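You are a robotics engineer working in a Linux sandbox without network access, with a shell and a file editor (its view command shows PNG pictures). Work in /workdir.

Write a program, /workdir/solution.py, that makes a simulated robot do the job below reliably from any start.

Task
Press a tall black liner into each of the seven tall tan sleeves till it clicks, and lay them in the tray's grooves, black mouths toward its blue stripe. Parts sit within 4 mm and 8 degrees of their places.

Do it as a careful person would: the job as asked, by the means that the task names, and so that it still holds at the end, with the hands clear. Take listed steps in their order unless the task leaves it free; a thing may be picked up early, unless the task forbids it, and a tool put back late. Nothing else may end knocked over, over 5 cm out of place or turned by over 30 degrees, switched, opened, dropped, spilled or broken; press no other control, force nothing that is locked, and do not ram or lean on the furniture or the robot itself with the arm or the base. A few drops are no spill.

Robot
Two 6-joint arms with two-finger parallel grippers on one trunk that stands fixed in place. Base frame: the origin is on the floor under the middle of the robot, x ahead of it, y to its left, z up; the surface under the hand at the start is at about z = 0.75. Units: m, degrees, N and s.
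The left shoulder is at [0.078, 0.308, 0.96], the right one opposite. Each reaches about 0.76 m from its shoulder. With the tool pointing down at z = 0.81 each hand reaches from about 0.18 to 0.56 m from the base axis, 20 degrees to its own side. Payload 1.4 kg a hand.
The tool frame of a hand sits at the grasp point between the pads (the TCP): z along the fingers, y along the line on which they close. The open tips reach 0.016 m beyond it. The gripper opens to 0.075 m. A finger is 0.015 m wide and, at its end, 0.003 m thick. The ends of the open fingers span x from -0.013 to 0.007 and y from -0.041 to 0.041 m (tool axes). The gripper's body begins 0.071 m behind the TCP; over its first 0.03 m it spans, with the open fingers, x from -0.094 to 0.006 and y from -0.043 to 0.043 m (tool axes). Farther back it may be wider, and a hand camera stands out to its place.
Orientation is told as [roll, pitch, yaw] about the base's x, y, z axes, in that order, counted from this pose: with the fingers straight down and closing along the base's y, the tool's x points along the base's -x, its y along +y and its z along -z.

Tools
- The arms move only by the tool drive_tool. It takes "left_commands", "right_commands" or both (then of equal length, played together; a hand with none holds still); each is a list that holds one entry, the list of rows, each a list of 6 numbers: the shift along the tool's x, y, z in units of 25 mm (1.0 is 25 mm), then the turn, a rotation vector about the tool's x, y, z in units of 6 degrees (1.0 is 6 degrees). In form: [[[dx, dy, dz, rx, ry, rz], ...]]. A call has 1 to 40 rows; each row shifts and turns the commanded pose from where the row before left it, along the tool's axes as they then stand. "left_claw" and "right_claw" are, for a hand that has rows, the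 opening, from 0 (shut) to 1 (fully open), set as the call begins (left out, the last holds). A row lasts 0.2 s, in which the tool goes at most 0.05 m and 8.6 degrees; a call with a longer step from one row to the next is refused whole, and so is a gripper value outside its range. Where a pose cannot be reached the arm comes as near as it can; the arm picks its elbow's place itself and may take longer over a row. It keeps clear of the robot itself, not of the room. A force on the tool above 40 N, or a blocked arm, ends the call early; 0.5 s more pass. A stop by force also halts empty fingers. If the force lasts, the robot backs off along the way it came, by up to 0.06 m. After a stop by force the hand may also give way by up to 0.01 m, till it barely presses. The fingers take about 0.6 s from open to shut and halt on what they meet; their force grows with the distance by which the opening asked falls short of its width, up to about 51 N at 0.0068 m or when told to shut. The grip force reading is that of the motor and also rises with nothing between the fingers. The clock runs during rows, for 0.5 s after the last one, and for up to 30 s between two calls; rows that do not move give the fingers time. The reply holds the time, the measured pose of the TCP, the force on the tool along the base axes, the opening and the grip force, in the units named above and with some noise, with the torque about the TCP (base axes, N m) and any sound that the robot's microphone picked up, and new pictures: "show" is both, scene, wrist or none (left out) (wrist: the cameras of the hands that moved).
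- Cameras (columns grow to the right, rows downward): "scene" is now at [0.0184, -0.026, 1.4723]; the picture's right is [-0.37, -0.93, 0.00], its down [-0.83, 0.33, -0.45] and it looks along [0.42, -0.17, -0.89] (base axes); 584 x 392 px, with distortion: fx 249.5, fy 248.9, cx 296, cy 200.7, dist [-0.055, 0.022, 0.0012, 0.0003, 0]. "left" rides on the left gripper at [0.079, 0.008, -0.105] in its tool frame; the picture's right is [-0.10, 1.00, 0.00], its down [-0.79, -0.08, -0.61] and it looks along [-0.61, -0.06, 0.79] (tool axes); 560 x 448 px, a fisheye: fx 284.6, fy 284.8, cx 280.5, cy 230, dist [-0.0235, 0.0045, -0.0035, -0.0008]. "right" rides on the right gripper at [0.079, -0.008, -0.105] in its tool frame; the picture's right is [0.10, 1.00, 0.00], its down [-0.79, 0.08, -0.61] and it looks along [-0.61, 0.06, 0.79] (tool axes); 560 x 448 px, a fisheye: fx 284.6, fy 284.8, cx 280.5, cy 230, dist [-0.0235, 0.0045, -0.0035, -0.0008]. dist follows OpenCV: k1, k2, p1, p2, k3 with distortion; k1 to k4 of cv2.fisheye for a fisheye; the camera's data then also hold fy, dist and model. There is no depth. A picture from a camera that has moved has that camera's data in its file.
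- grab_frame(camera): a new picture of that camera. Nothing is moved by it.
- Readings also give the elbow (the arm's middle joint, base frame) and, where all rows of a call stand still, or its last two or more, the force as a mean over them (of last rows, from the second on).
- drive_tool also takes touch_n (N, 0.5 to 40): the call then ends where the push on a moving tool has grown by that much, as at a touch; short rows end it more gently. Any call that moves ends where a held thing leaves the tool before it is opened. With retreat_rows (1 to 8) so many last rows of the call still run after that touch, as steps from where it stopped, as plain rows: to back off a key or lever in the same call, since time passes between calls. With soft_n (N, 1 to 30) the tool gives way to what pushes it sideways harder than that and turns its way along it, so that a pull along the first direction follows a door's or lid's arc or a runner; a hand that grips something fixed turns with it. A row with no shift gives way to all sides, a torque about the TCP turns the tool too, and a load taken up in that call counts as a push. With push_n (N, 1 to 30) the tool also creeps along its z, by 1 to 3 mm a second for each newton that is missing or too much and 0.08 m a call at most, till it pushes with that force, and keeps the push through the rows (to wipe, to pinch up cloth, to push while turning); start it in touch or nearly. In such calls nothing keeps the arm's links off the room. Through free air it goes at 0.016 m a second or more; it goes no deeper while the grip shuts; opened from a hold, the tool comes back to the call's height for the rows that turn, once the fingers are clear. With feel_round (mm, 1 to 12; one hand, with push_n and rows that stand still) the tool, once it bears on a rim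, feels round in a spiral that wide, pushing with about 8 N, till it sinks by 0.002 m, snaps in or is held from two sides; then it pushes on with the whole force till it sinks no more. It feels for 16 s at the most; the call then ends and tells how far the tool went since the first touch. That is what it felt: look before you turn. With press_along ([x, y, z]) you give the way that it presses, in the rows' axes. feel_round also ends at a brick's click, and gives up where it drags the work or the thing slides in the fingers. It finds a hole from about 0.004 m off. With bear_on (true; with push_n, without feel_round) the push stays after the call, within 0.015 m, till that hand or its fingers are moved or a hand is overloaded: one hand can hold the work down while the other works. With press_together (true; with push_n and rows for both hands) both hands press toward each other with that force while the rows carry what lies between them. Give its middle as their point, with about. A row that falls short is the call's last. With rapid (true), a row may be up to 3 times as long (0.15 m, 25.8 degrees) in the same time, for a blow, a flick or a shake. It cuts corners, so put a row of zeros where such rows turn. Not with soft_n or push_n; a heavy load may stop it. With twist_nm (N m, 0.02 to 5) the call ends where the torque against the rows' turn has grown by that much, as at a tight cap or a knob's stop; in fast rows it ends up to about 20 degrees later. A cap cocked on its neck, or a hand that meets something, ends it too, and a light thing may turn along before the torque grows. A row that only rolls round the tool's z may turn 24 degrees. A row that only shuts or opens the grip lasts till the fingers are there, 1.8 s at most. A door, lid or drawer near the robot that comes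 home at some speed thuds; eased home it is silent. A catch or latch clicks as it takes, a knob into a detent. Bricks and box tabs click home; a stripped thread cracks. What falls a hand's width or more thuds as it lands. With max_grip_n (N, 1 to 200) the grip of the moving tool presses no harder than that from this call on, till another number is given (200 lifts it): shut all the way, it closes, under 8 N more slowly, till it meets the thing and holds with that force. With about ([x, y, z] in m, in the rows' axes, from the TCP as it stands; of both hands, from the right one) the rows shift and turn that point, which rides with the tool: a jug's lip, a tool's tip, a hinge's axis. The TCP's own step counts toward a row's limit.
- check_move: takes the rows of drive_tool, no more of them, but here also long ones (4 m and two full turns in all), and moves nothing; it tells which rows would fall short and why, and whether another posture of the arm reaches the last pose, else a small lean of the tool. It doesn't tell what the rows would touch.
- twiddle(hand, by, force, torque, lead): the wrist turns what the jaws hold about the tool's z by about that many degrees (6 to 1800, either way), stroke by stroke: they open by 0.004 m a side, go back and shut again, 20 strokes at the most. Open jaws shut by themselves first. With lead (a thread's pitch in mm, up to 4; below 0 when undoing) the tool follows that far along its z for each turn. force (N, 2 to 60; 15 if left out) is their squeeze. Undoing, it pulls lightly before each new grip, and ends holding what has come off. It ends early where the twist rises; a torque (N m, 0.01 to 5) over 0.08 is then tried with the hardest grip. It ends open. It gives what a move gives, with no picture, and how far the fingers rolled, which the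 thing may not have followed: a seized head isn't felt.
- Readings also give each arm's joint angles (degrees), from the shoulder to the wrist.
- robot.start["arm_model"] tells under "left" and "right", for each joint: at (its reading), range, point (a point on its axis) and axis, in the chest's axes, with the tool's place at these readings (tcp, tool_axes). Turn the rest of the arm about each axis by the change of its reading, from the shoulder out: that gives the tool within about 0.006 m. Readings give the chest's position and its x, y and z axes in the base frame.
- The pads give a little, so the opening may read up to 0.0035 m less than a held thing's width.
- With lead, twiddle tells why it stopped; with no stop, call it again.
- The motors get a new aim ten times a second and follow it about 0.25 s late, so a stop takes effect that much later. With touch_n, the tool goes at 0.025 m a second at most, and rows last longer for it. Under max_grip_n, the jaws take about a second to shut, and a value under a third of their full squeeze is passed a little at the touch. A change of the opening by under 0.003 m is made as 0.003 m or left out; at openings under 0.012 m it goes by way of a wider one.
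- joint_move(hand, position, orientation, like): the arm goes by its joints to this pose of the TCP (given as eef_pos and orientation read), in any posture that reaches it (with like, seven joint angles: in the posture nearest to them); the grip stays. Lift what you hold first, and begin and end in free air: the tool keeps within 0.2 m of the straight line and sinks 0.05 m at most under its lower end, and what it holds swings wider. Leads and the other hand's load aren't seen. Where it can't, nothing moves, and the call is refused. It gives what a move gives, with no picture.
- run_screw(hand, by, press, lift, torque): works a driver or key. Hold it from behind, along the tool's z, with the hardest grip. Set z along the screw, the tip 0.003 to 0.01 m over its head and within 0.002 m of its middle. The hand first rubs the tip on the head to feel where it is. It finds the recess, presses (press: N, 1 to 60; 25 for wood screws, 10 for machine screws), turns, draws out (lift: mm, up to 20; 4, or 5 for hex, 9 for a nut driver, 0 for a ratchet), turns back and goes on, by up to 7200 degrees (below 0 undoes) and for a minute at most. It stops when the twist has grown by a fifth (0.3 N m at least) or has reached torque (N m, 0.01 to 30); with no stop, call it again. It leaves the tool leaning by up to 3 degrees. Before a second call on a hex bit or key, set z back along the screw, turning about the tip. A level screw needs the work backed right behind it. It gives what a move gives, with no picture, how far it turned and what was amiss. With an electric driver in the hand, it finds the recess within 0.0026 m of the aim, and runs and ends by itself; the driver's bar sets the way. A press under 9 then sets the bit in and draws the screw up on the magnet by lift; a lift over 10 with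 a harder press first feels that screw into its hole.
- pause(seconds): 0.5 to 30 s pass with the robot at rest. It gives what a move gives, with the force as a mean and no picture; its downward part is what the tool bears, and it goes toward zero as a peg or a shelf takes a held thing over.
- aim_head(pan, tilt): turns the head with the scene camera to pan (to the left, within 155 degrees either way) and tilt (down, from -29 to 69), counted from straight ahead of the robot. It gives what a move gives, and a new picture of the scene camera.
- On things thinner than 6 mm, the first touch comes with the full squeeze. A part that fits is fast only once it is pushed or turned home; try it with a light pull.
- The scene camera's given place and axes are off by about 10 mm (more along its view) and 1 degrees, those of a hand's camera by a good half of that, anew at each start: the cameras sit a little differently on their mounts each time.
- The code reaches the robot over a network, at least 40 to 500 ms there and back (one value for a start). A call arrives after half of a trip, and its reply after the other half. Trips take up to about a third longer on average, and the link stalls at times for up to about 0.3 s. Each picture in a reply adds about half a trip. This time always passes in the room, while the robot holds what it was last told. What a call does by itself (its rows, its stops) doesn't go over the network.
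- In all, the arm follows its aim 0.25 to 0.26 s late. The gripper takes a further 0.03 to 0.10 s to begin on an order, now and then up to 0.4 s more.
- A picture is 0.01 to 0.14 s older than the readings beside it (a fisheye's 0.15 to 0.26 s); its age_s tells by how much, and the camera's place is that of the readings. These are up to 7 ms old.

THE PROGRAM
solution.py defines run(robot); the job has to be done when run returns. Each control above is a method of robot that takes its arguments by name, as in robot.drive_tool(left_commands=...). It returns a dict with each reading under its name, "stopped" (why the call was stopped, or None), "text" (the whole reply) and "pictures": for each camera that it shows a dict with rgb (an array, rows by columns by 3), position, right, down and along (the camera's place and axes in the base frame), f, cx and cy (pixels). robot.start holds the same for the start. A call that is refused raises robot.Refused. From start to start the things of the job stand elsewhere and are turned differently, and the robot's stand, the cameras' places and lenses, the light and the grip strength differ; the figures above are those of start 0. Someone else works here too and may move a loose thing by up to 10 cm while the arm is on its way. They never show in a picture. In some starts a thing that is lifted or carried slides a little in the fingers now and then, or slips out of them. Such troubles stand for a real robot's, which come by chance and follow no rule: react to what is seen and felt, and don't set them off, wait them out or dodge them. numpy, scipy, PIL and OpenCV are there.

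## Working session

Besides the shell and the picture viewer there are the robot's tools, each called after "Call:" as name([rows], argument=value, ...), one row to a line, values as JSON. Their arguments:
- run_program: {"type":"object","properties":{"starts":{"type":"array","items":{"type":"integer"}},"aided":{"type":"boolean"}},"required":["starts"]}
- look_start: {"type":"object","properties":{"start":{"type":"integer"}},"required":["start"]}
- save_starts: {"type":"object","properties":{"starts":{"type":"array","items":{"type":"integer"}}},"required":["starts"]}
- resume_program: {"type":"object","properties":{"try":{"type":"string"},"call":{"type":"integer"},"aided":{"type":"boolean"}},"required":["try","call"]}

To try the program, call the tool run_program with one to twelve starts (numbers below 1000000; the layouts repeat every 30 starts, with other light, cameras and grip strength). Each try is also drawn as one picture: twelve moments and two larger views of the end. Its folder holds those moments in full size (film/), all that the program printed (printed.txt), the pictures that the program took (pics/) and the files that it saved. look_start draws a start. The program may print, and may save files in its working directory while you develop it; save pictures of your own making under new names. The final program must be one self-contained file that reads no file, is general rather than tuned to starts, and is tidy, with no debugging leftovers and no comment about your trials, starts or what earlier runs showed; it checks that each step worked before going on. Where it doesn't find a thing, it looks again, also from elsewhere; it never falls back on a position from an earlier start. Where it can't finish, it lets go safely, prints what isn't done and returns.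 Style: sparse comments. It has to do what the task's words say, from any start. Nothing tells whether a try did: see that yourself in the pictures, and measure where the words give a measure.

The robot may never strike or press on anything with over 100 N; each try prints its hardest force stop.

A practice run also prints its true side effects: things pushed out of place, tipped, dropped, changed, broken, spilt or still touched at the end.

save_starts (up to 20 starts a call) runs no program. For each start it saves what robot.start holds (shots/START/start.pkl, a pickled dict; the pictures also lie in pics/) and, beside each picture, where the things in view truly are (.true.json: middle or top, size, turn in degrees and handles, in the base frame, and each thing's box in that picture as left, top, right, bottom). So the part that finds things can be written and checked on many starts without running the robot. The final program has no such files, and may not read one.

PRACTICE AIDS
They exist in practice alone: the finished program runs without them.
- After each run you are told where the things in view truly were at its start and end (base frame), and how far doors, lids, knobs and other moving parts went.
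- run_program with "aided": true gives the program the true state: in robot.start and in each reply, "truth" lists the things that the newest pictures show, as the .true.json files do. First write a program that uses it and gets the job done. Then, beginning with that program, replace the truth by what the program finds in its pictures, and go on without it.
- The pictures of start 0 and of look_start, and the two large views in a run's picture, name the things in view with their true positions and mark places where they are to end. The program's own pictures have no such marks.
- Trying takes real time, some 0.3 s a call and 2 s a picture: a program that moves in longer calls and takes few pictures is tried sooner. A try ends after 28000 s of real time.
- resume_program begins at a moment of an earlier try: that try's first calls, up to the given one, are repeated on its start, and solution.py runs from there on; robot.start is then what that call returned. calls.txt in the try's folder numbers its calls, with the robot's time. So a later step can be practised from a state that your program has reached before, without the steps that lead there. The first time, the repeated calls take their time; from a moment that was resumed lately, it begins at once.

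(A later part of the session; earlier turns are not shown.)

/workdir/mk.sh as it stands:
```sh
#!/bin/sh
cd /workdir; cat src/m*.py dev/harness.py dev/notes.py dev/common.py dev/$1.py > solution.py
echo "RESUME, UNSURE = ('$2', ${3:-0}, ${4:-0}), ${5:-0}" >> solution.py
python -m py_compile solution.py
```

```bash
cd /workdir && ./mk.sh x10 none 0 0 0 && cat src/m4_arm.py src/m6_hand.py
```

```text
# ---------------------------------------------------------------- moving an arm

JAW = 0.075
HOVER = 0.045
ROW = np.repeat([0.025, 6 * DEG], 3)
BACKLASH = np.array([0.17, 0.32, 0.17, 0.17, 0.35, 0.1]) * DEG


def finger_points():
    """Points on one finger's surface, y counted from its inner face."""
    rows = []
    for z in (16, 12, 8, 4, 0, -5, -10, -17, -24, -31, -40, -50, -62):
        back = np.interp(-z, [-16, 0, 30, 38, 45, 50], [-4, -19, -46, -62, -80, -96])
        thick = np.interp(-z, [-16, 0, 10, 20, 30, 55], [3, 5.7, 7.5, 11, 16, 25])
        rows += [(x, thick, z) for x in np.linspace(back, 7, int(np.ceil((7 - back) / 13)) + 1)]
        rows += [(back, 0, z), (7, 0, z)]
    return np.array(rows) / 1000


FINGER = finger_points()
HOUSING = np.vstack([np.c_[grid([-88, -58, -28, 2], [-37, -12, 12, 37], [-72, -84]), np.full(32, 9)],
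                     [[-83, y, -97, 15] for y in (-15, 15)], [[-44, 0, z, 34] for z in (-110, -138, -166)],
                     [[x, 0, -115, 12] for x in (5, 25, 45, 65)]]) / 1000


def rest_rows(count):
    return [[0.0] * 6] * count


class Arm(ArmModel):
    """held is the part between the fingers, in the tool's frame, and width the opening with which it was taken;
    aim is the commanded pose, in the shoulder's frame."""

    def __init__(self, robot, side, room, sounds):
        super().__init__(robot.start, side)
        self.robot, self.room, self.sounds, self.reply = robot, room, sounds, robot.start
        self.other, self.held, self.width = None, None, 0
        self.slack, self.lag = np.zeros((2, 6))
        self.shunned, self.aim = [], self.read()

    def read(self):
        q, rest = self.readings(self.reply)
        return forward(q) @ rest

    def joints(self):
        return backward(self.read())[0]

    def opening(self):
        return self.reply[self.side + '_opening']

    def tool(self):
        q, rest = self.readings(self.reply)
        return self.true_pose(q + self.slack) @ rest

    def links(self, q):
        """Spheres round the arm above the hand."""
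        elbow, pitch, wrist, _ = chain(q + self.bent(q, self.errors))
        ends = np.stack([0 * elbow, elbow, pitch, wrist[..., :3, 3]], -2)
        centres = np.array([np.interp(np.r_[0.4:2:0.17, 2, 2.5], range(4), w) for w in np.eye(4)]).T @ ends
        return carried(self.shoulder @ twist(self.errors[:6]), centres), np.full(centres.shape[-2], 0.045)

    def hand(self, opening):
        """Spheres round the hand, in the tool's frame; the fingertips get the least margin."""
        fingers = np.vstack([on_finger(FINGER, opening, side) for side in (-1, 1)])
        camera = self.nominal_mount[:3, 3] - 0.008 * self.nominal_mount[:3, 2]
        return np.vstack([camera, fingers, HOUSING[:, :3]]), np.r_[0.021, 0.0016 - 0.04 * fingers[:, 2], HOUSING[:, 3]]

    def bulk(self):
        """A few large spheres round the whole arm as it stands."""
        centres, radii = self.links(self.joints())
        hand = np.array([[0, 0, -5, 45], [-15, 0, -55, 62], [-65, 0, -70, 60], [-44, 0, -125, 42], [-44, 0, -170, 42],
                         [30, 0, -115, 22], [60, 0, -115, 22], [86, 0, -114, 26]]) / 1000
        return np.vstack([centres, carried(self.tool(), hand[:, :3])]), np.r_[radii, hand[:, 3]]

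    def pieces(self):
        """Convex sets of points that cover the arm as it stands."""
        ball = unit(grid(*[[-1, 0.01, 1]] * 3))
        housing = grid([-0.097, 0.011], [-0.046, 0.046], [-0.063, -0.095])
        centres, radii = self.bulk()
        far = norm(centres - self.tool()[:3, 3]) > 0.11
        return ([carried(self.tool(), piece) for piece in [*finger_pieces(self.opening()), housing]]
                + [centre + radius * ball for centre, radius in zip(centres[far], radii[far])])

    def gaps(self, q, opening, skip=(), load=None, other=True):
        """For each posture, how far each sphere of the arm is from touching something."""
        points, radii = self.hand(opening)
        if load:
            points = np.vstack([points, load.at(np.linspace(-1, 1, 5) * (load.shape.half - 0.008))])
            radii = np.r_[radii, np.full(5, 0.012)]
        hand, (links, thick) = carried(self.true_pose(q), points), self.links(q)
        spheres = np.concatenate([hand, links], -2)
        gaps = self.room.distance(spheres, skip)
        as_read = carried(self.shoulder @ forward(q), np.vstack([self.nominal_mount[:3, 3], points[1:]]))
        pedestal = outside(np.hypot(hand[..., 0] - 0.06, np.abs(hand[..., 1]) - 0.3) - 0.06, hand[..., 2] - 1.01)
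        stand = outside(as_read[..., 0] - STAND_FRONT, as_read[..., 2] - STAND_TOP) - 0.002 - 0.35 * radii
        gaps[..., :len(points)] = np.minimum(gaps[..., :len(points)], np.minimum(stand, pedestal))
        if other:
            centres, sizes = self.other.bulk()
            coarse = spheres[..., ::3, :]
            gaps[..., ::3] = np.minimum(gaps[..., ::3], np.min(norm(coarse[..., None, :] - centres) - sizes, -1) - 0.01)
        return gaps - np.r_[radii, thick]

    def strain(self, T):
        """Joint angles for tool poses, and a cost that grows toward the limits of the arm."""
        q, spare = self.joints_for(T)
        room = np.minimum(q - LOWEST, HIGHEST - q) - np.array([2, 2, 2, 2.5, 8, 3]) * DEG
        cost = 0.5 * np.exp(-np.maximum(room, 0) / (6 * DEG)).sum(-1) + np.exp(-np.maximum(spare, 0) / 0.012)
        cost += sum(5 * np.exp(-(norm(q - bad) / 0.25) ** 2) for bad in self.shunned)
        return q, np.where((room.min(-1) > 0) & (spare > 0.005), cost, np.inf)

    def appraise(self, T, opening, skip=(), rise=HOVER):
        """What it costs to take up these tool poses from above; infinite where that can't be done."""
        q, cost = self.strain(T)
        cost = (cost + self.strain(shifted(T, rise * UP))[1]) / 2
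        corners = carried(T, np.array([[-0.096, 0, -0.05], [0.086, 0, -0.114], [-0.044, 0, -0.166]]))
        ok = np.isfinite(cost) & (corners[..., 2].min(-1) > TABLE + 0.005)
        gaps = self.gaps(q[ok], opening, skip, other=False)
        crowding = np.exp(-np.maximum(gaps, 0) / 0.003).sum(-1)
        crowding = 0.3 * (np.log1p(crowding) + crowding.clip(0, 50) ** 0.5)
        cost[ok] += np.where(gaps.min(-1, initial=1) > 0, crowding, np.inf)
        return np.where(ok, cost, np.inf)

    def call(self, rows, claw=None, **options):
        if claw is not None:
            options[self.side + '_claw'] = float(np.clip(claw / JAW, 0, 1))
        self.reply = self.other.reply = self.robot.drive_tool(**{self.side + '_commands': [rows]}, **options)
        self.sounds.extend(str(self.reply.get('heard', '')).replace(',', ' ').split())
        self.aim = self.read() if self.reply['stopped'] else functools.reduce(np.matmul, twist(rows * ROW), self.aim)
        for arm in (self, self.other):
            if arm.held and arm.opening() < arm.width - 0.006:
                name, arm.held = arm.held.shape.name, None
                raise Trouble(f'the {name} slipped out of the {arm.side} hand')
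        if self.reply['stopped']:
            raise Stopped(f'the {self.side} arm was stopped: {self.reply["stopped"]}')

    def run(self, poses, rest=0, show='none', **options):
        """Moves the commanded pose by the steps between these poses."""
        steps = inverse(poses[:-1]) @ poses[1:]
        rows = (np.c_[steps[:, :3, 3], rotvec(steps[:, :3, :3])] / ROW).tolist() + rest_rows(rest)
        for k in range(0, len(rows), 40):
            self.call(rows[k:k + 40], show=show if k + 40 >= len(rows) else 'none', **options)

    def relax(self):
        """Takes the commanded pose back to where the tool is, if the arm has been held up."""
        gap = inverse(self.aim) @ self.read()
        size = max(norm(gap[:3, 3]) / 0.012, norm(rotvec(gap[:3, :3])) / (2 * DEG))
        if size > 1:
            self.run(between(self.aim, self.read(), np.linspace(0, 1, int(size) + 2)))
        self.aim = self.read()

    def follow(self, way, pace=1.0, **options):
        """Runs through joint angles, easing in and out and making up for the joints' play."""
        way = np.vstack([self.joints(), way])
        fine = np.linspace(0, len(way) - 1, 16 * len(way))
        dense = np.stack([np.interp(fine, range(len(way)), w) for w in way.T], 1)
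        steps = inverse(forward(dense[:-1])) @ forward(dense[1:])
        shifts, turns = norm(steps[:, :3, 3]), norm(rotvec(steps[:, :3, :3]))
        effort = np.r_[0, np.cumsum(np.maximum(shifts / 0.04, turns / (7.5 * DEG)))]
        count = int(np.ceil(1.6 * effort[-1] / pace + 1e-6))
        marks = effort[-1] * (1 - np.cos(np.pi * np.arange(1, count + 1) / count)) / 2
        aims = np.stack([np.interp(np.r_[0, marks], effort, d) for d in dense.T], 1)
        lags = [self.lag]
        for step in np.diff(aims, axis=0):
            lags.append(np.clip(lags[-1] + step, -BACKLASH, BACKLASH))
        self.lag = lags[-1]
        self.run(forward(aims + lags), **options)

    def line(self, T, pace=0.5, **options):
        poses = between(self.tool(), T, np.linspace(0, 1, 6)[1:])
        self.follow(self.joints_for(poses)[0] - self.slack, pace, **options)

    def off(self, T):
        return T[:3, 3] - self.tool()[:3, 3]

    def settle(self, T, tolerance, axes=2):
        for _ in range(2):
            if norm(self.off(T)[:axes]) > tolerance:
                self.line(T, 0.3)

    def expect(self, T, tolerance):
        """Objects if the tool hasn't got to this pose, and shuns the posture from then on."""
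        if norm(self.off(T)) > tolerance:
            self.shunned.append(self.joints_for(T)[0])
            raise Stopped(f'the {self.side} hand did not get where it was sent')

    def route(self, goal, opening, rng):
        """Joint angles that lead to the goal clear of everything."""
        start = self.joints()

        def raised(q, rise):
            return np.clip(self.joints_for(shifted(self.true_pose(q), rise * UP))[0], LOWEST + 0.02, HIGHEST - 0.02)

        def judge(way):
            way = np.array([start, *way, goal])
            length = norm(np.diff(way, axis=0) * [0.45, 0.4, 0.3, 0.2, 0.15, 0.08])
            marks, covered = np.linspace(0, length.sum(), int(length.sum() / 0.012) + 3), np.r_[0, np.cumsum(length)]
            gap = self.gaps(np.stack([np.interp(marks, covered, w) for w in way.T], 1), opening, load=self.held).min(-1)
            wanted = np.minimum(0.02, np.minimum(gap[0] + 0.25 * marks, gap[-1] + 0.25 * marks[::-1]))
            if gap.min() < min(0.002, gap[0] - 0.001, gap[-1] - 0.001):
                return np.inf, 1
            lack = np.maximum(wanted - gap - 0.002, 0).max()
            return length.sum() + 60 * lack, lack

        ways = [[]] + [[raised(start, a), raised(goal, b)] for a, b in ((0.03, 0.03), (0.06, 0.06), (0.11, 0.11))]
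        best = np.inf, None
        for k in range(60):
            if k < len(ways):
                way = ways[k]
            else:
                middle = (start + goal) / 2 + rng.normal([0, -0.3, 0, 0, 0, 0], 0.25)
                way = [raised(start, rng.uniform(0.01, 0.1)), np.clip(middle, LOWEST + 0.1, HIGHEST - 0.1),
                       raised(goal, rng.uniform(0.01, 0.1))]
            cost, lack = judge(way)
            if cost < best[0]:
                best = cost, way
            if lack < 0.001 or (k > 15 and best[1] is not None):
                break
        if best[1] is None:
            raise Trouble(f'no clear way for the {self.side} arm')
        return [*best[1], goal]


# ---------------------------------------------------------------- grips and places

SPREADS = 0.012, 0.007
SLANTS = 0, 15, 30, 45, 52, 60, 70, 80, 90, 100, 110, 120, 130, 150
ROLLS = np.array([0, -7, 7, -15, 15, -24, 24, -33, 33]) * DEG
TURNS = np.arange(0, 360, 10) * DEG
TILT = 16 * DEG
REGRASP = 2.5


def side_grip(slant, flip, along, depth):
    """The tool's pose in a part's frame. slant is 0 from the mouth and 90 from the side; with flip 1 the camera
    is on the mouth's side; the fingertips lie at along and reach depth beyond the axis."""
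    z = -np.array([np.sin(slant * DEG), 0, np.cos(slant * DEG)])
    R = np.stack([np.cross(flip * EY, z), flip * EY, z], 1)
    tips = FINGER_END[::2] @ R.T
    return pose(R, [-depth - tips[:, 0].min(), 0, along - tips[:, 2].mean()])


def on_pad(grip, points):
    x, _, z = carried(inverse(grip), points).T
    return (x < 0.007) & (z < 0.016) & (x - z > -0.02)


class Grips:
    """Tool poses in a part's frame, what each costs, and the width between the fingers."""

    def __init__(self, poses, costs, width):
        self.poses, self.costs, self.width = np.array(poses), np.array(costs), width


def grips_for(shape, tight):
    depth = 0.001 if tight else 0.0045 if shape is CASE else 0.0065
    spine, flange = grid([0], [0], np.arange(-0.026, 0.0261, 0.001)), grid([-0.007, 0, 0.007], [0], [0.023, 0.027])
    poses, costs = [], []
    for slant, flip, along in grid(SLANTS, [-1, 1], [-0.01, 0.007, 0.016]):
        grip = side_grip(slant, flip, along, depth)
        contact = on_pad(grip, spine).sum()
        if contact > 4 and not (shape is LINER and on_pad(grip, flange).any() and 30 < slant):
            poses.append(grip)
            costs.append(np.exp(-contact / 8) + 15 * abs(along))
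    ends = [pose(np.stack([np.cross(flip * UP, -EX), flip * UP, -EX], 1), [0.016 - depth, 0.0015 * flip, 0])
            for flip in (-1, 1)]
    return Grips(poses, costs, 2 * shape.waist), Grips(ends, [1.2, 1.2], 2 * shape.half)


def grip_of(held):
    y = np.cross(held.axis, -UP) if abs(held.axis[1]) > 0.7 else EY - held.axis[1] * held.axis
    y = unit(y) * (1 if np.cross(y, held.axis)[2] < 0 else -1)
    return inverse(pose(np.stack([np.cross(y, held.axis), y, held.axis], 1), held.centre))


def nearest_stance(part, grip, T):
    """The tool pose for this grip whose turn about the part's axis is most like T's."""
    frame = frame_of(part.axis, part.centre)
    M = (inverse(frame) @ T @ inverse(grip))[:2, :2]
    return frame @ pose(about(UP, np.arctan2(M[1, 0] - M[0, 1], M[0, 0] + M[1, 1]))) @ grip


def tipped(T, pivot, angle):
    """Tool poses turned about their own y, through a point."""
    R = rot(angle * T[..., :3, 1])
    return pose(R, pivot - turned(R, pivot)) @ T


def backed(T, distance):
    """A tool pose drawn back as steeply upward as the plane of the fingers allows."""
    return shifted(T, distance * unit(UP - T[2, 1] * T[:3, 1]))


class Place:
    """Where a part can go. With a fixture it is given in that one's frame; depth is that of a hole."""

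    def __init__(self, part, fixture=None, depth=0):
        self.local, self.fixture, self.depth = part, fixture, depth

    def part(self):
        return self.local.moved(self.fixture.frame() if self.fixture else np.eye(4))


class Planner(Team):
    def rate(self, arm, parts, grips, spread=SPREADS[0], depth=0, rolls=ROLLS):
        """For each of these parts, which all stand or all lie, and each grip: the best stance and its cost."""
        turns = TURNS if parts[0].stands() else rolls
        frames = np.array([frame_of(part.axis, part.centre) for part in parts])
        T = frames[:, None, None] @ pose(about(UP, turns)) @ grips.poses[:, None]
        opening, skip = min(grips.width + spread, JAW), parts[:1]
        cost = arm.appraise(T, opening, skip) + (not parts[0].stands()) * np.abs(turns)
        steepness = unit(turned(T, arm.mount()[:3, 3]))[..., 2]
        cost += (2 if depth else 0.5) * (1 - steepness)
        if depth:
            ok = np.isfinite(cost) & (np.abs(T[..., 2, 1]) < 0.3)
            ok[ok] = np.isfinite(arm.appraise(shifted(T[ok], -0.003 * UP), grips.width))
            entries = self.entries(arm, T[ok], parts[0], depth, opening)
            cost[ok] += entries.min(0, initial=np.inf) / 2 + 2 * np.exp(-arm.joints_for(T[ok])[1] / 0.03)
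            cost[~ok] = np.inf
        best = cost.argmin(-1)[..., None]
        return np.take_along_axis(cost, best, -1)[..., 0], np.take_along_axis(T, best[..., None, None], 2)[:, :, 0]

    def entries(self, arm, T, part, depth, opening):
        """The costs of coming into a hole tilted the one way and the other."""
        tip = part.at(-part.shape.half)
        return np.array([arm.appraise(shifted(tipped(T, tip, angle), (depth - 0.006) * UP), opening, rise=0.035)
                         for angle in (-TILT, TILT)])

    def rate_places(self, arm, places, grips):
        if not places:
            return np.zeros((0, len(grips.poses))), np.zeros((0, len(grips.poses), 4, 4))
        return self.rate(arm, [place.part() for place in places], grips, 0.009, places[0].depth, ROLLS[:3])

    def layovers(self, shape, standing):
        """Free places on the mat, those for lying and those for standing along given axes, with what each costs."""
        room, lying, upright = self.room, [], []
        points = grid(np.arange(0.24, 0.6, 0.012), np.arange(-0.5, 0.4, 0.012), [TABLE + 0.012])
        space, far = room.space(points), norm(points[:, :2] - room.nest.where[:2])
        score = np.where(space > 0.026, np.minimum(space, 0.06) - 0.08 * far, -np.inf)
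        for _ in range(14):
            if np.isinf(score.max()):
                break
            spot = points[np.argmax(score)]
            score[norm(points - spot) < 0.055] = -np.inf
            lying += [shape.resting(spot, axis, TABLE) for axis in heading(TURNS[::2])]
            upright += [shape.resting(spot, axis, TABLE) for axis in standing]
        for parts in (lying, upright):
            space = np.array([room.space(part.at(np.array([-0.02, 0, 0.02]))).min() for part in parts]) - 0.024
            if np.any(space > 0):
                yield [part for part, s in zip(parts, space) if s > 0], np.exp(-space[space > 0] / 0.012)

    def detours(self, shape, places):
        """Layovers from which the places can be reached, with the costs of the rest of the way from each."""
        families = [(arm, grips, grips.costs + self.rate_places(arm, places, grips)[0].min(0, initial=np.inf))
                    for arm in self.arms for grips in grips_for(shape, False)]
        for parts, cost in self.layovers(shape, [UP] * (shape is SLEEVE)):
            onward = np.full(len(parts), 30.0)
            for arm, grips, final in families:
                useful = np.argsort(final)[:min(10, np.isfinite(final).sum())]
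                if len(useful):
                    some = Grips(grips.poses[useful], final[useful], grips.width)
                    onward = np.minimum(onward, np.min(self.rate(arm, parts, some, rolls=ROLLS[:1])[0] + some.costs, 1))
            best = np.argsort(onward + cost)[:6 if parts[0].stands() else 50]
            yield [parts[k] for k in best], (onward + cost)[best] + REGRASP

    def ways(self, arm, grips, places, detours):
        """For each grip, the cheapest place or layover that it reaches: cost, place and stance."""
        options = [(places, *self.rate_places(arm, places, grips))]
        for parts, onward in detours:
            cost, T = self.rate(arm, parts, grips, 0.009, rolls=ROLLS[:1])
            options.append(([Place(part) for part in parts], cost + onward[:, None], T))
        where = [place for option in options for place in option[0]]
        if not where:
            raise Trouble('there is no free place for the part')
        cost, T = (np.concatenate([option[k] for option in options]) for k in (1, 2))
        return [(cost[k, g], where[k], T[k, g]) for g, k in enumerate(cost.argmin(0))]

    def choose(self, parts, places):
        """The part, arm and grip with which one of the places is best reached."""
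        detours, plans = list(self.detours(parts[0].shape, places)), []
        for tight, spread in enumerate(SPREADS):
            for arm in self.arms:
                for grips in grips_for(parts[0].shape, tight):
                    rated = [self.rate(arm, [part], grips, spread) for part in parts]
                    cost = np.array([cost[0] + grips.costs + part.failures * self.rng.uniform(0.5, 3, len(grips.costs))
                                     for part, (cost, _) in zip(parts, rated)])
                    useful = np.flatnonzero(np.isfinite(cost.min(0)))
                    if len(useful):
                        ways = self.ways(arm, Grips(grips.poses[useful], 0, grips.width), places, detours)
                        for g, k, (onward, _, _) in zip(useful, cost.argmin(0)[useful], ways):
                            plans.append((cost[k, g] + onward + 3 * tight,
                                          (arm, parts[k], grips.poses[g], rated[k][1][0, g], grips.width, spread)))
            if plans and min(cost for cost, _ in plans) < 15:
                break
        cost, plan = min(plans, key=lambda plan: plan[0], default=(np.inf, None))
        if np.isinf(cost):
            raise Trouble(f'no {parts[0].shape.name} can be reached')
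        return plan
```

```bash
cd /workdir && cat src/m7_job.py
```

```text
# ---------------------------------------------------------------- handling the parts

SQUEEZE = 25
GRIPPED = np.array([0.0015, 0.0003, 0.001, 0.015, 0.015, 0.015])
SLIDING = np.array([0.006, 0.0003, 0.003, 0.015, 0.15, 0.015])
NESTED = np.array([0.0004, 0.0004, 0.001, 0.01, 0.01, 0.5])
SLIDES = grid([0, -0.007, 0.007, -0.014, 0.014], [0], [0], [0], [0, -0.2, 0.2, -0.4, 0.4], [0])[1:]
ROLLED = grid([-0.008, 0, 0.008], [-0.008, 0, 0.008], [0], [0], [0], [0])
ENTRY = [(-0.004, 0.005, 1), (-0.004, -0.004, 1), (0.005, -0.007, 1), (0.002, -0.011, 0)]
PUSHES = [4, 8, 12, 16, 20, 22, 24, 25, 26, 27, 28, 30, 32, 34, 36]
STIFFNESS = np.array([80, 80, 80, 40, 10, 10])


class Hands(Planner):
    def spare_clicks(self):
        """How many clicks have been heard beyond the cases that are known to be pressed."""
        return self.sounds.count('snap') - sum(part.shape is CASE and part.pressed for part in self.room.everything())

    def done(self, part):
        return part.pressed and self.room.seated(part)

    def glance(self, arm, just_taken=False):
        """A look that objects if something in view isn't where it was."""
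        view = self.look(arm)
        if view.changed:
            raise Trouble('something on the table has been moved')
        if arm.held:
            self.watch(arm, view, just_taken)
        return view

    def watch(self, arm, view, just_taken):
        """Checks the held part's seat in the fingers. One camera tells little of its distance."""
        part, hidden = arm.held.moved(view.tool), self.room.hider()
        sight = unit(part.centre - view.T[:3, 3])
        across = unit(np.cross(view.tool[:3, 1], sight))
        axes = np.stack([across, np.cross(sight, across), sight], 1)
        if just_taken:
            part.refit(view, hidden, GRIPPED, axes=axes)
        before, share = part.at(ENDS), part.agreement([view], hidden)[1]
        if share < 0.7:
            part.refit(view, hidden, SLIDING, SLIDES, axes, max(0.8, share + 0.3))
        flipped = part.shape is not LINER and part.orient([view], hidden)
        arm.held = part.moved(inverse(view.tool))
        if flipped:
            raise Slid(f'the {part.shape.name} is held the other way round')
        if norm(part.at(ENDS) - before).max() > 0.004 or share < 0.35 and not part.failures and self.troubles < 6:
            arm.held.failures += self.troubles < 6
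            raise Slid(f'the {part.shape.name} slid in the fingers')

    def confirm(self, part, view):
        """Measures a part that rests where it is taken to be, and weighs anew what it is."""
        hidden = self.room.hider(part)
        if self.room.in_nest(part):
            covered, size = part.coverage(view)
            found = part.refit(view, hidden, NESTED, least=0.45) or covered > 0.6 * size
        else:
            found = part.refit(view, hidden, RESTING, ROLLED)
        if found:
            self.room.recast(part, [view])
            part.orient([view], hidden)
        return found

    def check_others(self, view, skip=None):
        for part in self.room.parts:
            ray = view.T[:3, 3] - part.centre
            if part is not skip and norm(ray) < min(0.3, ray[2] / 0.45) and part.coverage(view)[0] < 0:
                if part.agreement([view], self.room.hider(part))[0] > 0.75:
                    raise Trouble(f'a {part.shape.name} has been moved')

    def hover(self, arm, T, claw=None, part=None):
        self.travel(arm, arm.joints_for(T)[0], claw=claw, pace=0.7 if arm.held else 1, look=True)
        view = self.glance(arm)
        self.check_others(view, part)
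        return view

    def descend(self, arm, T, below):
        for height in (0.012, 0.004):
            arm.line(backed(T, height), 0.3)
        arm.expect(backed(T, 0.004), 0.009)
        arm.settle(backed(T, 0.003), 0.0012)
        arm.line(backed(T, -below), 0.2)
        arm.expect(T, 0.011)

    def pick(self, arm, part, grip, T, width, spread):
        def gap(T, spread):
            return arm.gaps(arm.joints_for(T)[0], min(width + spread, JAW), (part,), other=False).min()

        def widest(T):
            return width + next((s for s in (0.028, 0.02) if gap(T, s) > 0.006), spread)

        above, shape, axis = shifted(T, HOVER * UP), part.shape, part.axis
        part.failures += 1
        if not self.confirm(part, self.hover(arm, above, min(widest(above), JAW), part)) and part.failures < 3:
            raise Trouble(f'the {part.shape.name} is not where it was')
        T = nearest_stance(part, grip, T)
        if self.done(part) or part.shape is not shape or part.axis @ axis < 0 or gap(T, spread) < -0.002:
            return
        over = shifted(backed(T, 0.012), 0.018 * UP)
        arm.line(over, claw=widest(shifted(T, 0.004 * UP)))
        arm.settle(over, 0.004)
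        arm.expect(over, 0.012)
        self.descend(arm, T, 0.0035 * (spread < SPREADS[0]))
        arm.call(rest_rows(2), claw=0, max_grip_n=SQUEEZE)
        if not -0.004 < arm.opening() - width < 0.005:
            arm.call(rest_rows(2), claw=min(arm.opening() + 0.012, JAW))
            raise Trouble(f'the {part.shape.name} was missed')
        arm.held, arm.width = part.moved(inverse(arm.tool())), arm.opening()
        arm.held.centre[1], arm.held.axis = 0, unit(arm.held.axis * ([1, 0, 1] if width < 0.04 else [0, 1, 0]))
        arm.held.in_hand, arm.held.failures = True, 0
        self.room.parts.remove(part)
        arm.line(shifted(T, HOVER * UP), rest=2, show='wrist')
        self.glance(arm, just_taken=True)

    def release(self, arm, part):
        """Lets go, draws back upward and gives the picture from there."""
        arm.held = None
        arm.call(rest_rows(2), claw=arm.width + 0.011)
        self.room.parts.append(part)
        T = arm.tool()
        arm.line(shifted(T, 0.025 * UP), 0.35)
        arm.line(shifted(T, HOVER * UP), claw=arm.width + 0.025, rest=2, show='wrist')
        return self.glance(arm)

    def lay(self, arm, place, T):
        def stance():
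            return nearest_stance(place.part(), grip_of(arm.held), T)

        above = self.hover(arm, shifted(T, 0.035 * UP))
        arm.line(shifted(stance(), 0.014 * UP), 0.4, rest=2, show='wrist')
        close = self.glance(arm)
        if place.fixture and place.fixture not in [*above.marks, *close.marks] and self.troubles < 6:
            raise Trouble('the tray is not where it was')
        self.descend(arm, stance(), 0.002)
        goal = place.part()
        part = goal.shape.resting(goal.centre, goal.axis, self.room.floor(goal.centre))
        part.sureness, part.pressed = arm.held.sureness, arm.held.pressed
        if not self.confirm(part, self.release(arm, part)):
            raise Trouble(f'the {part.shape.name} did not stay where it was put')

    def put_down(self, arm):
        """Lowers the held part onto free mat in whatever pose it has, with the fingers downward, and lets go."""
        free = [part for parts, _ in self.layovers(arm.held.shape, []) for part in parts[::9]]
        spots = np.reshape([part.centre for part in free], (-1, 3))
        hand = about(UP, TURNS) @ DOWNWARD
        height = max(0.018, arm.held.hull()[:, 2].max() + 0.001)
        T = pose(hand, spots[:, None] * [1, 1, 0] + (TABLE + height) * UP).reshape(-1, 4, 4)
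        cost = arm.appraise(T, arm.width + 0.011)
        if np.isfinite(cost).any():
            self.travel(arm, arm.joints_for(shifted(T[cost.argmin()], HOVER * UP))[0], pace=0.7)
            with contextlib.suppress(Stopped):
                self.descend(arm, T[cost.argmin()], 0)
        arm.held = None
        arm.call(rest_rows(2), claw=arm.width + 0.011)

    def enter(self, arm, place, T):
        """Brings the held part's end into a hole: tilted, against the far wall, and then upright."""
        shape = arm.held.shape
        sign = (-1, 1)[np.argmin(self.entries(arm, T[None], place.part(), place.depth, arm.width + 0.009))]
        lean = unit(np.cross(sign * T[:3, 1], UP))

        def stance(ahead, height, tilted):
            axis = np.cos(TILT * tilted) * UP + np.sin(TILT * tilted) * lean
            tip = place.part().at(place.depth - shape.half) + ahead * lean + height * UP
            return nearest_stance(Part(shape, tip + shape.half * axis, axis), grip_of(arm.held), T)

        def tip():
            return arm.held.moved(arm.tool()).at(-shape.half) - place.part().at(place.depth - shape.half)

        self.hover(arm, stance(-0.004, 0.028, 1))
        for _ in range(3):
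            arm.line(stance(-0.004, 0.011, 1), 0.3, rest=2, show='wrist')
            self.glance(arm)
            poses = [stance(*step) for step in ENTRY] + [stance(0, -place.depth - 0.002, 0)]
            arm.line(poses[0], 0.3)
            arm.settle(poses[0], 0.0012, axes=3)
            arm.expect(poses[0], 0.006)
            for A, B in zip(poses, poses[1:]):
                arm.line(arm.tool() @ inverse(A) @ B, 0.15)
            if tip()[2] < 0.0045 - place.depth and norm(tip()[:2]) < 0.008:
                return True
            arm.line(shifted(arm.tool(), (0.014 - tip()[2]) * UP), 0.3)
        return False

    def bear_down(self, arm, point):
        """Winds the soft joints up so that this point of the tool pushes straight down, ever harder till the click."""
        q, force, felt, clicks = arm.joints(), 0, 0, self.sounds.count('snap')
        tips = carried(forward(q + 1e-6 * np.vstack([np.zeros(6), np.eye(6)])), point[None])[:, 0]
        give = -(tips[1:] - tips[0])[:, 2] / 1e-6 / STIFFNESS
        for harder in PUSHES:
            arm.run(forward(q + np.outer(np.linspace(force, harder, 4), give)))
            force, before, felt = harder, felt, arm.reply[arm.side + '_ft_force'][2]
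            if felt < before - 14:
                arm.aim = arm.read()
                raise Stopped(f'the {arm.side} arm gave up its push')
            if self.sounds.count('snap') > clicks:
                break
        arm.run(forward(q + np.outer(np.linspace(force, 0, 4 + force // 4), give)))

    def press(self, case):
        """Presses the liner home with both fingertips on its collar."""
        leans = np.array([0, -10, 10, -20, 20]) * DEG
        touch = np.array([[0.0015 + 0.0055 * np.sign(a), 0, 0.016] for a in leans])
        hands = inverse(pose(about(EY, leans), touch))
        options = pose(p=case.at(CASE.half + 0.001)) @ pose(about(UP, TURNS) @ DOWNWARD)[:, None] @ hands
        costs = np.array([arm.appraise(options, 0.014, (case,)) + np.abs(leans) for arm in self.arms])
        costs += case.failures * self.rng.uniform(0, 1, costs.shape)
        case.failures += 1
        if np.isinf(costs.min()):
            raise Trouble('the nest cannot be reached from above')
        a, turn, k = np.unravel_index(np.argmin(costs), costs.shape)
        arm, T, before = self.arms[a], options[turn, k], case.centre
        if not self.confirm(case, self.hover(arm, shifted(T, 0.02 * UP), 0.034, case)) and case.failures < 3:
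            raise Trouble('the case is not in the nest')
        if case.shape is not CASE:
            return
        arm.call(rest_rows(2), claw=0.014)
        self.descend(arm, shifted(T, (case.centre - before) * [1, 1, 0]), 0.002)
        try:
            self.bear_down(arm, touch[k])
        except Stopped as stop:
            print(stop)
        arm.line(shifted(arm.tool(), 0.025 * UP), 0.4)
        case.pressed = self.spare_clicks() > 0
        if not case.pressed:
            raise Trouble('the liner did not click')


# ---------------------------------------------------------------- the job

class Job(Hands):
    def holder(self):
        return next((arm for arm in self.arms if arm.held), None)

    def nested(self):
        return next(filter(self.room.in_nest, self.room.parts), None)

    def places(self, part):
        room, nested, shape = self.room, self.nested(), part.shape
        if shape is CASE and part.pressed:
            height = GROOVE_FLOOR + CASE.bed + 0.0055 - room.tray.top
            places = [Place(Part(CASE, [x, GROOVE_MIDDLE, height], -EY), room.tray) for x in GROOVES]
            return [p for p in places if all(other.distance(p.part().at(np.linspace(-0.02, 0.02, 5))).min() > 0.013
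                                             for other in room.parts if other is not part)]
        if shape is not LINER and not nested:
            return [Place(Part(shape, (NEST_FLOOR + shape.half - room.nest.top) * UP, UP), room.nest, 0.01)]
        if shape is LINER and nested and nested.shape is SLEEVE and nested.axis[2] > 0:
            x, y, _ = np.clip(carried(inverse(room.nest.frame()), nested.centre[None])[0] / 2, -0.0008, 0.0008)
            height = NEST_FLOOR + 2 * SLEEVE.half - 0.016 + LINER.half - room.nest.top
            return [Place(Part(LINER, [x, y, height], UP), room.nest, 0.016)]
        return []

    def survey(self):
        """Looks the whole bench over with both hands, and again from elsewhere while parts are missing."""
        room, seen, holder = self.room, np.zeros(len(BENCH)), self.holder()
        arms, views = [arm for arm in self.arms if arm is not holder], []
        interest = 1 + 12 * (norm(BENCH[:, :2] - room.nest.where[:2]) < 0.045)
        for _ in range(3):
            for arm in arms:
                for _ in range(6 // len(arms)):
                    q = self.vantage(arm, BENCH, interest * 0.35 ** seen + 0.01)
                    self.travel(arm, q, claw=JAW, look=True)
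                    views.append(self.look(arm))
                    seen += self.in_sight(arm, q, BENCH)
            if room.take_stock(views):
                break

    def deliver(self, arm):
        shape = arm.held.shape
        places, grips = self.places(arm.held), Grips([grip_of(arm.held)], [0], arm.width)
        cost, place, T = self.ways(arm, grips, places * (arm.held.failures == 0), self.detours(shape, places))[0]
        if np.isinf(cost):
            cost, place, T = self.ways(arm, grips, [], self.layovers(shape, [UP, -UP]))[0]
        if np.isinf(cost):
            self.put_down(arm)
            raise Trouble(f'the {shape.name} could not be set down flat')
        if not place.depth:
            return self.lay(arm, place, T)
        if not self.enter(arm, place, T):
            arm.held.failures = 1
            raise Trouble(f'the {shape.name} did not go in')
        if shape is LINER:
            self.room.parts.remove(self.nested())
        part = (SLEEVE if shape is SLEEVE else CASE).resting(self.room.nest.where, UP, NEST_FLOOR)
        part.sureness = 0.3
        if not self.confirm(part, self.release(arm, part)) or shape is LINER and part.shape is SLEEVE:
            raise Trouble(f'the {shape.name} does not sit in the nest as it should')

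    def due(self):
        """The parts of which one is to be fetched next. What lies about on the nest or the tray goes first."""
        room, nested = self.room, self.nested()
        loose = [part for part in room.parts if not self.done(part)]
        for part in loose:
            if part is not nested and (room.within(room.nest, part.centre) or room.within(room.tray, part.centre)):
                return [part]
        for part in loose:
            if part.shape is CASE and (part.pressed or not nested):
                return [part]
        if nested and (nested.shape is CASE or nested.axis[2] < 0):
            return [nested]
        return [part for part in loose if part.shape is (LINER if nested else SLEEVE)]

    def step(self):
        """Does what is due next; gives False when nothing is left to do."""
        nested = self.nested()
        self.allot_clicks()
        if self.holder():
            self.deliver(self.holder())
        elif nested and nested.shape is CASE and nested.axis[2] > 0 and not nested.pressed:
            self.press(nested)
        elif self.due():
            parts = self.due()
            self.pick(*self.choose(parts, self.places(parts[0])))
        else:
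            return False
        return True

    def allot_clicks(self):
        """Cases that were lost from sight and found again count as pressed, as far as clicks have been heard."""
        for part in sorted(self.room.everything(), key=self.room.seated, reverse=True):
            if part.shape is CASE and not self.room.in_nest(part) and self.spare_clicks() > 0:
                part.pressed = True

    def finished(self):
        self.allot_clicks()
        return sum(map(self.done, self.room.parts))

    def back_off(self):
        for arm in self.arms:
            if arm.tool()[2, 3] < TABLE + 0.11:
                with contextlib.suppress(Stopped):
                    arm.relax()
                    arm.line(shifted(arm.tool(), 0.04 * UP), 0.4)

    def work(self):
        """Goes on until all is done, or until too many steps or troubles have brought no further case into the tray."""
        most, steps, unsure = 0, 0, True
        while self.troubles < 16 and steps < 80:
            steps += 1
            try:
                if not self.calibration.ready:
                    self.back_off()
                    unsure = not self.room.take_stock(self.calibrate())
                if unsure:
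                    self.back_off()
                    self.survey()
                    if self.finished() == WANTED:
                        return
                unsure = not self.step()
                self.troubles += 3 * unsure
                if self.finished() > most:
                    most, steps, self.troubles = self.finished(), 0, 0
            except Slid as slid:
                print(slid)
                self.troubles, unsure = self.troubles + 0.5, False
            except self.setbacks as trouble:
                print(f'{trouble}; looking again')
                self.troubles, unsure = self.troubles + (1 if self.calibration.ready else 4), True

    def wind_up(self):
        for arm in self.arms:
            try:
                if arm.held:
                    self.put_down(arm)
                self.back_off()
                self.park(arm)
            except self.setbacks as trouble:
                print(trouble)
        if self.finished() == WANTED:
            print(f'All {WANTED} cases lie in their grooves.')
        else:
            print(f'Not done: only {self.finished()} of {WANTED} sleeves have a liner and lie in a groove.')


def run(robot):
    job = Job(robot)
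    job.work()
    job.wind_up()
```

```bash
cd /workdir && cat src/m5_look.py; cat dev/notes.py dev/x10.py dev/x12.py dev/sumup.sh
```

```text
# ---------------------------------------------------------------- looking around

BENCH = grid(np.arange(0.15, 0.72, 0.06), np.arange(-0.54, 0.37, 0.06), [TABLE])


class Team:
    """Both arms, the room and the ways to keep the picture of it true."""

    def __init__(self, robot):
        self.rng, self.setbacks = np.random.default_rng(0), (Trouble, robot.Refused, np.linalg.LinAlgError)
        self.room, self.sounds, self.troubles = Room(), [], 0
        self.arms = self.room.arms = [Arm(robot, side, self.room, self.sounds) for side in ('right', 'left')]
        self.right, self.left = self.arms
        self.right.other, self.left.other = self.left, self.right
        self.calibration = Calibration(self.arms, self.room)

    def move(self, arm, q, claw=None, pace=1.0, look=False):
        arm.relax()
        arm.slack = np.zeros(6)
        way = arm.route(q, max(arm.opening(), claw or 0), self.rng)
        arm.follow(way, pace, claw=claw, **({'rest': 2, 'show': 'wrist'} if look else {}))
        arm.expect(arm.true_pose(q), 0.022)

    def park(self, arm):
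        q = np.array([25 * arm.sign, -12, 8, 78, 0, 0]) * DEG
        if norm(arm.joints() - q) > 0.15:
            self.move(arm, q)

    def travel(self, arm, q, **options):
        self.park(arm.other)
        self.move(arm, q, **options)

    def picture(self, arm):
        if arm.side not in arm.reply['pictures']:
            arm.call(rest_rows(2), show='wrist')
        loads = [a.held.moved(a.tool()).hull(0.0015) for a in self.arms if a.held]
        view = View(arm, arm.reply, arm.other.pieces(), loads)
        arm.reply = dict(arm.reply, pictures={})
        return view

    def look(self, arm):
        """Takes a picture and corrects the arm's and the fixtures' places by it."""
        view, calibration = self.picture(arm), self.calibration
        for fixture in calibration.known():
            slots = calibration.slots(fixture)
            calibration.covariance[slots, slots] += fixture.loose * np.array([0.0003, 0.0003, 0.001]) ** 2
        frames = {f: f.frame() for f in calibration.known()}
        riders = [part for part in self.room.parts if self.room.within(self.room.tray, part.centre)]
        lost = [f for f in calibration.locate(view) if not calibration.find(f, view)]
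        calibration.solve([view], keep=True)
        arm.slack = view.slack
        moved = [f for f, T in frames.items() if np.abs((f.frame() - T)[:3] * [0.1, 0.1, 0, 1]).max() > 0.004]
        view.changed = lost + moved
        for part in riders:
            part.take_pose(part.moved(self.room.tray.frame() @ inverse(frames[self.room.tray])))
        return view

    def in_sight(self, arm, q, points):
        """How well the camera shows each point from each posture, from 0 to 1."""
        tool = arm.true_pose(q)
        eye = carried(tool, arm.mount()[None, :3, 3])
        x, y, z = np.moveaxis(carried(inverse(tool), points) - arm.mount()[:3, 3], -1, 0)
        far = norm(points - eye)
        rays = eye - points
        inside = (x < 0.1 * z) & (x > -0.55 * z) & (np.abs(y) < 0.68 * far)
        for z in (STAND_BOTTOM, STAND_TOP):
            inside &= points[:, 0] + rays[..., 0] / rays[..., 2] * (z - TABLE) > STAND_FRONT
        return inside * np.clip((rays[..., 2] / far - 0.45) * 4, 0, 1) * np.minimum(0.3 / far, 1)

    def vantage(self, arm, points, weights, curiosity=0):
        """A posture, clear of everything, from which the camera shows the weighted points."""
        low, high = np.array([[-70, -25, -55, -10, -50, -105], [35, 65, 45, 83, 50, 105]]) * DEG
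        q = self.rng.uniform(low, high, (12000, 6)) * [arm.sign, 1, 1, 1, 1, 1]
        tool = arm.true_pose(q)
        q = q[(tool[:, 2, 2] < -0.55) & (tool[:, 2, 3] > TABLE + 0.11) & (tool[:, 2, 3] < TABLE + 0.33)]
        gain = self.in_sight(arm, q, points) @ weights / np.sum(weights)
        gain -= 0.03 * norm((q - arm.joints()) * [1.5, 1, 1, 0.7, 0.7, 0.5])
        if curiosity:
            corners = [carried(f.frame(), grid(*np.outer(f.half, [-1, 1]), [0])) for f in self.calibration.known()]
            held = self.in_sight(arm, q, np.vstack(corners)).clip(0, 0.5).mean(-1) * 2
            q, gain = q[held > 0.5], (gain + 0.3 * held)[held > 0.5]
            doubt = self.calibration.doubt(arm, q)
            gain += curiosity * (np.log(doubt) - 2 * np.log(np.maximum(doubt, 0.012)))
        for some in np.array_split(q[np.argsort(-gain)][:600], 12):
            clear = arm.gaps(some, JAW, load=arm.held, other=False).min(-1, initial=1) > 0.035
            if clear.any():
                return some[clear][0]
        raise Trouble(f'no place for the {arm.side} arm to look from')

    def calibrate(self):
        """Learns the arms' errors from a round of pictures, and gives these."""
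        for fixture in self.room.fixtures:
            fixture.where = None
        self.calibration = calibration = Calibration(self.arms, self.room)
        views, seen = [], np.zeros(len(BENCH))
        for arm in self.arms:
            arm.errors = np.zeros(len(ARM_DOUBT))
            error = inverse(arm.nominal_mount) @ calibration.find_fingers(View(arm, arm.robot.start))
            arm.errors[12:18] = np.r_[error[:3, 3], rotvec(error[:3, :3])]
        for arm in self.arms:
            count = 0
            for _ in range(20):
                lacking = [f for f in self.room.fixtures if f.where is None]
                if count >= 8 and not lacking:
                    break
                weights = 0.35 ** seen
                if lacking:
                    weights = (weights + 0.08) * (np.abs(BENCH[:, 1] + 0.08) < 0.3) * (BENCH[:, 0] < 0.57)
                q = self.vantage(arm, BENCH, weights, 0 if lacking else 0.25)
                self.travel(arm, q, claw=JAW if count < 2 else 0.055, look=True)
                view = self.picture(arm)
                seen += self.in_sight(arm, q, BENCH)
                if count < 3:
                    calibration.find_fingers(view)
                for fixture in calibration.locate(view, views):
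                    calibration.find(fixture, view, views)
                for fixture in lacking:
                    if view.marks or not calibration.known() and fixture.loose:
                        calibration.find(fixture, view, views, (1,) if view.marks else (0.88, 1, 1.12))
                if view.marks:
                    views.append(view)
                    count += 1
            else:
                raise Trouble('the tray, the rack and the nest could not be made out')
        for view in views:
            result = calibration.mark(view, 2, calibration.known())
            calibration.mark(view, 3, [f for f, (_, share) in result.items() if share > 0.7])
        calibration.solve(views, keep=True)
        calibration.pin()
        return views


def _wrap(cls, name):
    def deco(f):
        old = getattr(cls, name)
        setattr(cls, name, lambda *a, **k: f(old, *a, **k))
    return deco

@_wrap(Team, 'look')
def _(old, self, arm):
    view = old(self, arm)
    note('look', arm.side, {self.room.fixtures.index(f): int(m[0].sum()) for f, m in view.marks.items()}, view.slack / DEG, 'changed' * len(view.changed))
    return view

@_wrap(Hands, 'confirm')
def _(old, self, part, view):
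    before, sure = part.centre, part.sureness
    found = old(self, part, view); hidden = self.room.hider(part)
    if found: note('confirmed', part.shape.name, part.agreement([view], hidden), (part.centre - before) * 1e3, float(sure), float(part.sureness))
    else: note('not confirmed', part.agreement([view], hidden), part.coverage(view))
    return found

@_wrap(Hands, 'watch')
def _(old, self, arm, view, just):
    share = arm.held.moved(view.tool).agreement([view], self.room.hider())[1]
    try: old(self, arm, view, just)
    finally: note('held', share, arm.held.moved(view.tool).agreement([view], self.room.hider()), arm.held.centre * 1e3, arm.held.axis, float(arm.held.sureness))

@_wrap(Arm, 'expect')
def _(old, self, T, tol):
    what = {0.011: 'down', 0.012: 'over', 0.006: 'entry0', 0.022: 'arrived', 0.009: 'near'}[tol]
    if what not in ('arrived', 'near') or norm(self.off(T)) > tol / 2: note(what, self.off(T) * 1e3)
    old(self, T, tol)

@_wrap(Arm, 'call')
def _(old, self, rows, claw=None, **k):
    old(self, rows, claw, **k)
    if 'max_grip_n' in k: note('closed', self.opening() * 1e3)

@_wrap(Planner, 'choose')
def _(old, self, parts, places):
    plan = old(self, parts, places)
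    note('fetch', plan[0].side, plan[1].shape.name, plan[1].centre * 1e3, plan[1].axis, 'grip', plan[2][:3, 2], plan[2][:3, 3] * 1e3, plan[4], plan[0].joints_for(plan[3])[0] / DEG)
    return plan

def _delivering(old, self, arm, place, T):
    note('deliver', 'tray' if place.fixture is self.room.tray else 'nest' if place.depth else 'mat', place.part().centre * 1e3, place.part().axis, arm.joints_for(T)[0] / DEG)
    r = old(self, arm, place, T)
    if place.depth: note('entered', r, (arm.held.moved(arm.tool()).at(-arm.held.shape.half) - place.part().at(place.depth - arm.held.shape.half)) * 1e3)
    return r
_wrap(Hands, 'lay')(_delivering); _wrap(Hands, 'enter')(_delivering)

@_wrap(Hands, 'bear_down')
def _(old, self, arm, point):
    n, c = _L[0].n, self.sounds.count('snap')
    old(self, arm, point)
    note('pressed', PUSHES[_L[0].n - n - 2], max(r[arm.side + '_ft_force'][2] for _, _, r in _L[0].log[n - _L[0].n:]), 'snap' * (self.sounds.count('snap') - c))

@_wrap(Arm, 'relax')
def _(old, self):
    n, g, before = _L[0].n, inverse(self.aim) @ self.read(), self.tool()
    old(self)
    if _L[0].n > n: note('relaxed', self.side, float(norm(g[:3, 3]) * 1e3), float(norm(rotvec(g[:3, :3])) / DEG), 'moved', (self.tool() - before)[:3, 3] * 1e3, 'z', float(before[2, 3]))


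def spy(team, L):
    """prints what the truth says of each part that has moved"""
    step, look, last = team.step, team.look, []
    def report():
        new = []
        for t in L.truth or []:
            if ('tall' in t['name'] or 'tray' in t['name'] or 'rack' in t['name']):
                if not any(u['name'] == t['name'] and norm(np.subtract(u['centre'], t['centre'])) < 0.0025 for u in last):
                    if last: print('      truth', t['name'][-6:], t['centre'], 'tilt', t['tilt'], 'yaw', t['yaw'])
                    new.append(t)
        last.extend(new)
    def spied():
        report()
        checkpoint(team, L); print(f'--- step at call {L.n} clock {team.right.reply["clock"]} cpu {time.process_time():.0f}')
        return step()
    def looked(arm):
        d = copy.deepcopy(dict(dump(team), mat=None, clutter=None))
        view = look(arm); L.looks[L.n] = arm.side, d
        return view
    team.step, team.look = spied, looked
    survey = team.survey
    def surveyed():
        survey()
        print('surveyed', team.sounds.count('snap'), [(p.shape.name[0], *np.round(p.centre[:2] * 1e3).astype(int).tolist()) for p in team.room.parts])
    team.survey = surveyed


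def run(robot):
    if robot.start['clock'] > 0:
        L, team = resumed(robot, *RESUME)
    else:
        L = Logged(robot); team = Job(L)
    spy(team, L)
    try:
        team.work()
        team.wind_up()
        print('finished', team.finished(), 'calls', L.n, 'clock', team.right.reply['clock'], 'cpu', time.process_time())
    except Exception:
        report_error()
    L.save()


def spy(team, L):
    """prints what the truth says of each part that has moved"""
    step, look, last = team.step, team.look, []
    def report():
        new = []
        for t in L.truth or []:
            if ('tall' in t['name'] or 'tray' in t['name'] or 'rack' in t['name']):
                if not any(u['name'] == t['name'] and norm(np.subtract(u['centre'], t['centre'])) < 0.0025 for u in last):
                    if last: print('      truth', t['name'][-6:], t['centre'], 'tilt', t['tilt'], 'yaw', t['yaw'])
                    new.append(t)
        last.extend(new)
    def spied():
        report()
        checkpoint(team, L); print(f'--- step at call {L.n} clock {team.right.reply["clock"]} cpu {time.process_time():.0f}')
        return step()
    def looked(arm):
        d = copy.deepcopy(dict(dump(team), mat=None, clutter=None))
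        view = look(arm); L.looks[L.n] = arm.side, d
        return view
    team.step, team.look = spied, looked
    survey = team.survey
    def surveyed():
        survey()
        print('surveyed', team.sounds.count('snap'), [(p.shape.name[0], *np.round(p.centre[:2] * 1e3).astype(int).tolist()) for p in team.room.parts])
    team.survey = surveyed


def run(robot):
    if robot.start['clock'] > 0:
        L, team = resumed(robot, *RESUME)
    else:
        L = Logged(robot); team = Job(L)
    spy(team, L); inject(team, L, robot)
    try:
        team.work()
        team.wind_up()
        print('finished', team.finished(), 'calls', L.n, 'clock', team.right.reply['clock'], 'cpu', time.process_time())
    except Exception:
        report_error()
    L.save()


def inject(team, L, robot):
    """faults for practice: drops, and wrong beliefs in place of slides and of things that were moved"""
    rng = np.random.default_rng(int(abs(robot.start['right_eef_pos'][0] * 1e4 + robot.start['left_eef_pos'][1] * 1e7)))
    room, choose, hover, step = team.room, team.choose, team.hover, team.step
    drive = L.drive_tool
    def dropping(**k):
        for arm in team.arms:
            rows = k.get(arm.side + '_commands', [[]])[0]
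            if arm.held and len(rows) > 9 and arm.tool()[2, 3] > TABLE + 0.04 and rng.random() < DROPS:
                n = rng.integers(1, len(rows) - 3)
                r = drive(**{arm.side + '_commands': [rows[:n]]})
                print(f'[{L.n}] INJECT drop {arm.held.shape.name} at', r[arm.side + '_eef_pos'])
                drive(**{arm.side + '_commands': [rows[n:]], arm.side + '_claw': min(1, (arm.width + 0.012) / JAW)})
                return drive(**{**k, arm.side + '_commands': [rest_rows(2)], arm.side + '_claw': 0})
        return drive(**k)
    L.drive_tool = dropping
    def chosen(parts, places):
        plan = choose(parts, places); part = plan[1]
        if not room.in_nest(part) and not room.within(room.tray, part.centre) and rng.random() < MOVES:
            was = part.moved()
            for _ in range(40):
                spot = was.centre + heading(rng.uniform(0, 7)) * rng.uniform(0.01, 0.1)
                part.take_pose(part.shape.resting(spot, about(UP, rng.uniform(-0.5, 0.5)) @ was.axis, room.floor(spot)))
                if room.distance(part.at(np.linspace(-0.02, 0.02, 5)) + 0.01 * UP, (part,)).min() > 0.018:
                    try:
                        result = choose([part], places)
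                    except Trouble:
                        continue
                    print(f'[{L.n}] INJECT move {part.shape.name}', fmt((was.centre - part.centre) * 1e3))
                    return result
            part.take_pose(was)
        return plan
    team.choose = chosen
    def stepping():
        arm = team.holder()
        if arm and arm.width < 0.04 and rng.random() < SLIDING_P:
            h = arm.held; d = rng.choice([-1, 1]) * rng.uniform(0.003, 0.01); a = rng.uniform(-15, 15) * DEG * (rng.random() < 0.6)
            R = about(EY, a); c = np.array([0, 0, 0.01])
            h.centre, h.axis = c + R @ (h.centre + d * h.axis - c), R @ h.axis
            print(f'[{L.n}] INJECT slide {h.shape.name}', round(d * 1e3, 1), round(a / DEG))
        elif rng.random() < SHIFTS:
            f = [room.tray, room.tray, room.rack, room.dish][rng.integers(4)]
            for _ in range(60):
                if f.where is None: break
                new = f.where + np.r_[heading(rng.uniform(0, 7))[:2] * rng.uniform(0.01, 0.1), rng.uniform(-0.15, 0.15)]
                riders = [p for p in room.parts if room.within(f, p.centre)]
                rim = carried(f.frame(new), grid(np.linspace(-1, 1, 15) * f.half[0], np.linspace(-1, 1, 9) * f.half[1], [0]))
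                if rim[:, 0].min() > 0.17 and not any(room.within(g, rim).any() for g in [*room.fixtures, room.dish] if g is not f) \
                        and all(p.distance(rim * [1, 1, 0] + p.centre[2] * UP).min() > 0 for p in room.parts if p not in riders):
                    M = f.frame(new) @ inverse(f.frame())
                    for p in riders: p.take_pose(p.moved(M))
                    print(f'[{L.n}] INJECT shift', ['tray', 'rack', 'nest', 'dish'][[*room.fixtures, room.dish].index(f)], fmt((f.where - new) * [1e3, 1e3, 57]))
                    if f is not room.dish: team.calibration.mean[team.calibration.slots(f)] += new - f.where
                    f.where = new
                    break
        return step()
    team.step = stepping


DROPS, MOVES, SLIDING_P, SHIFTS = 0.03, 0.07, 0.12, 0.03
#!/bin/sh
for d in /workdir/runs/$1*; do echo "== $(basename $d): picks $(grep -c '] closed' $d/out.txt) snaps $(grep -c "pressed.*snap" $d/out.txt) surveys $(grep -c ^surveyed $d/out.txt) $(grep ^finished $d/out.txt | cut -c1-36)"
awk '/^\[[0-9]+\]/{n=$1} /^[A-Za-z]/ && !/^surveyed|^finished|^All/{print n " " $0} /\] INJECT/{print $0}' $d/out.txt | uniq -f1 | sed 's/; looking again//;s/the //g;s/INJECT/*/;s/ in fingers//;s/something on table has been moved/MOVED/;s/did not get where it was sent/SHORT/;s/is not where it was/ABSENT/;s/ at \[.*//;s/\[ */[/g;s/\.[0-9]* */ /g' | cut -c1-60 | tr '\n' ';'; echo; done
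```

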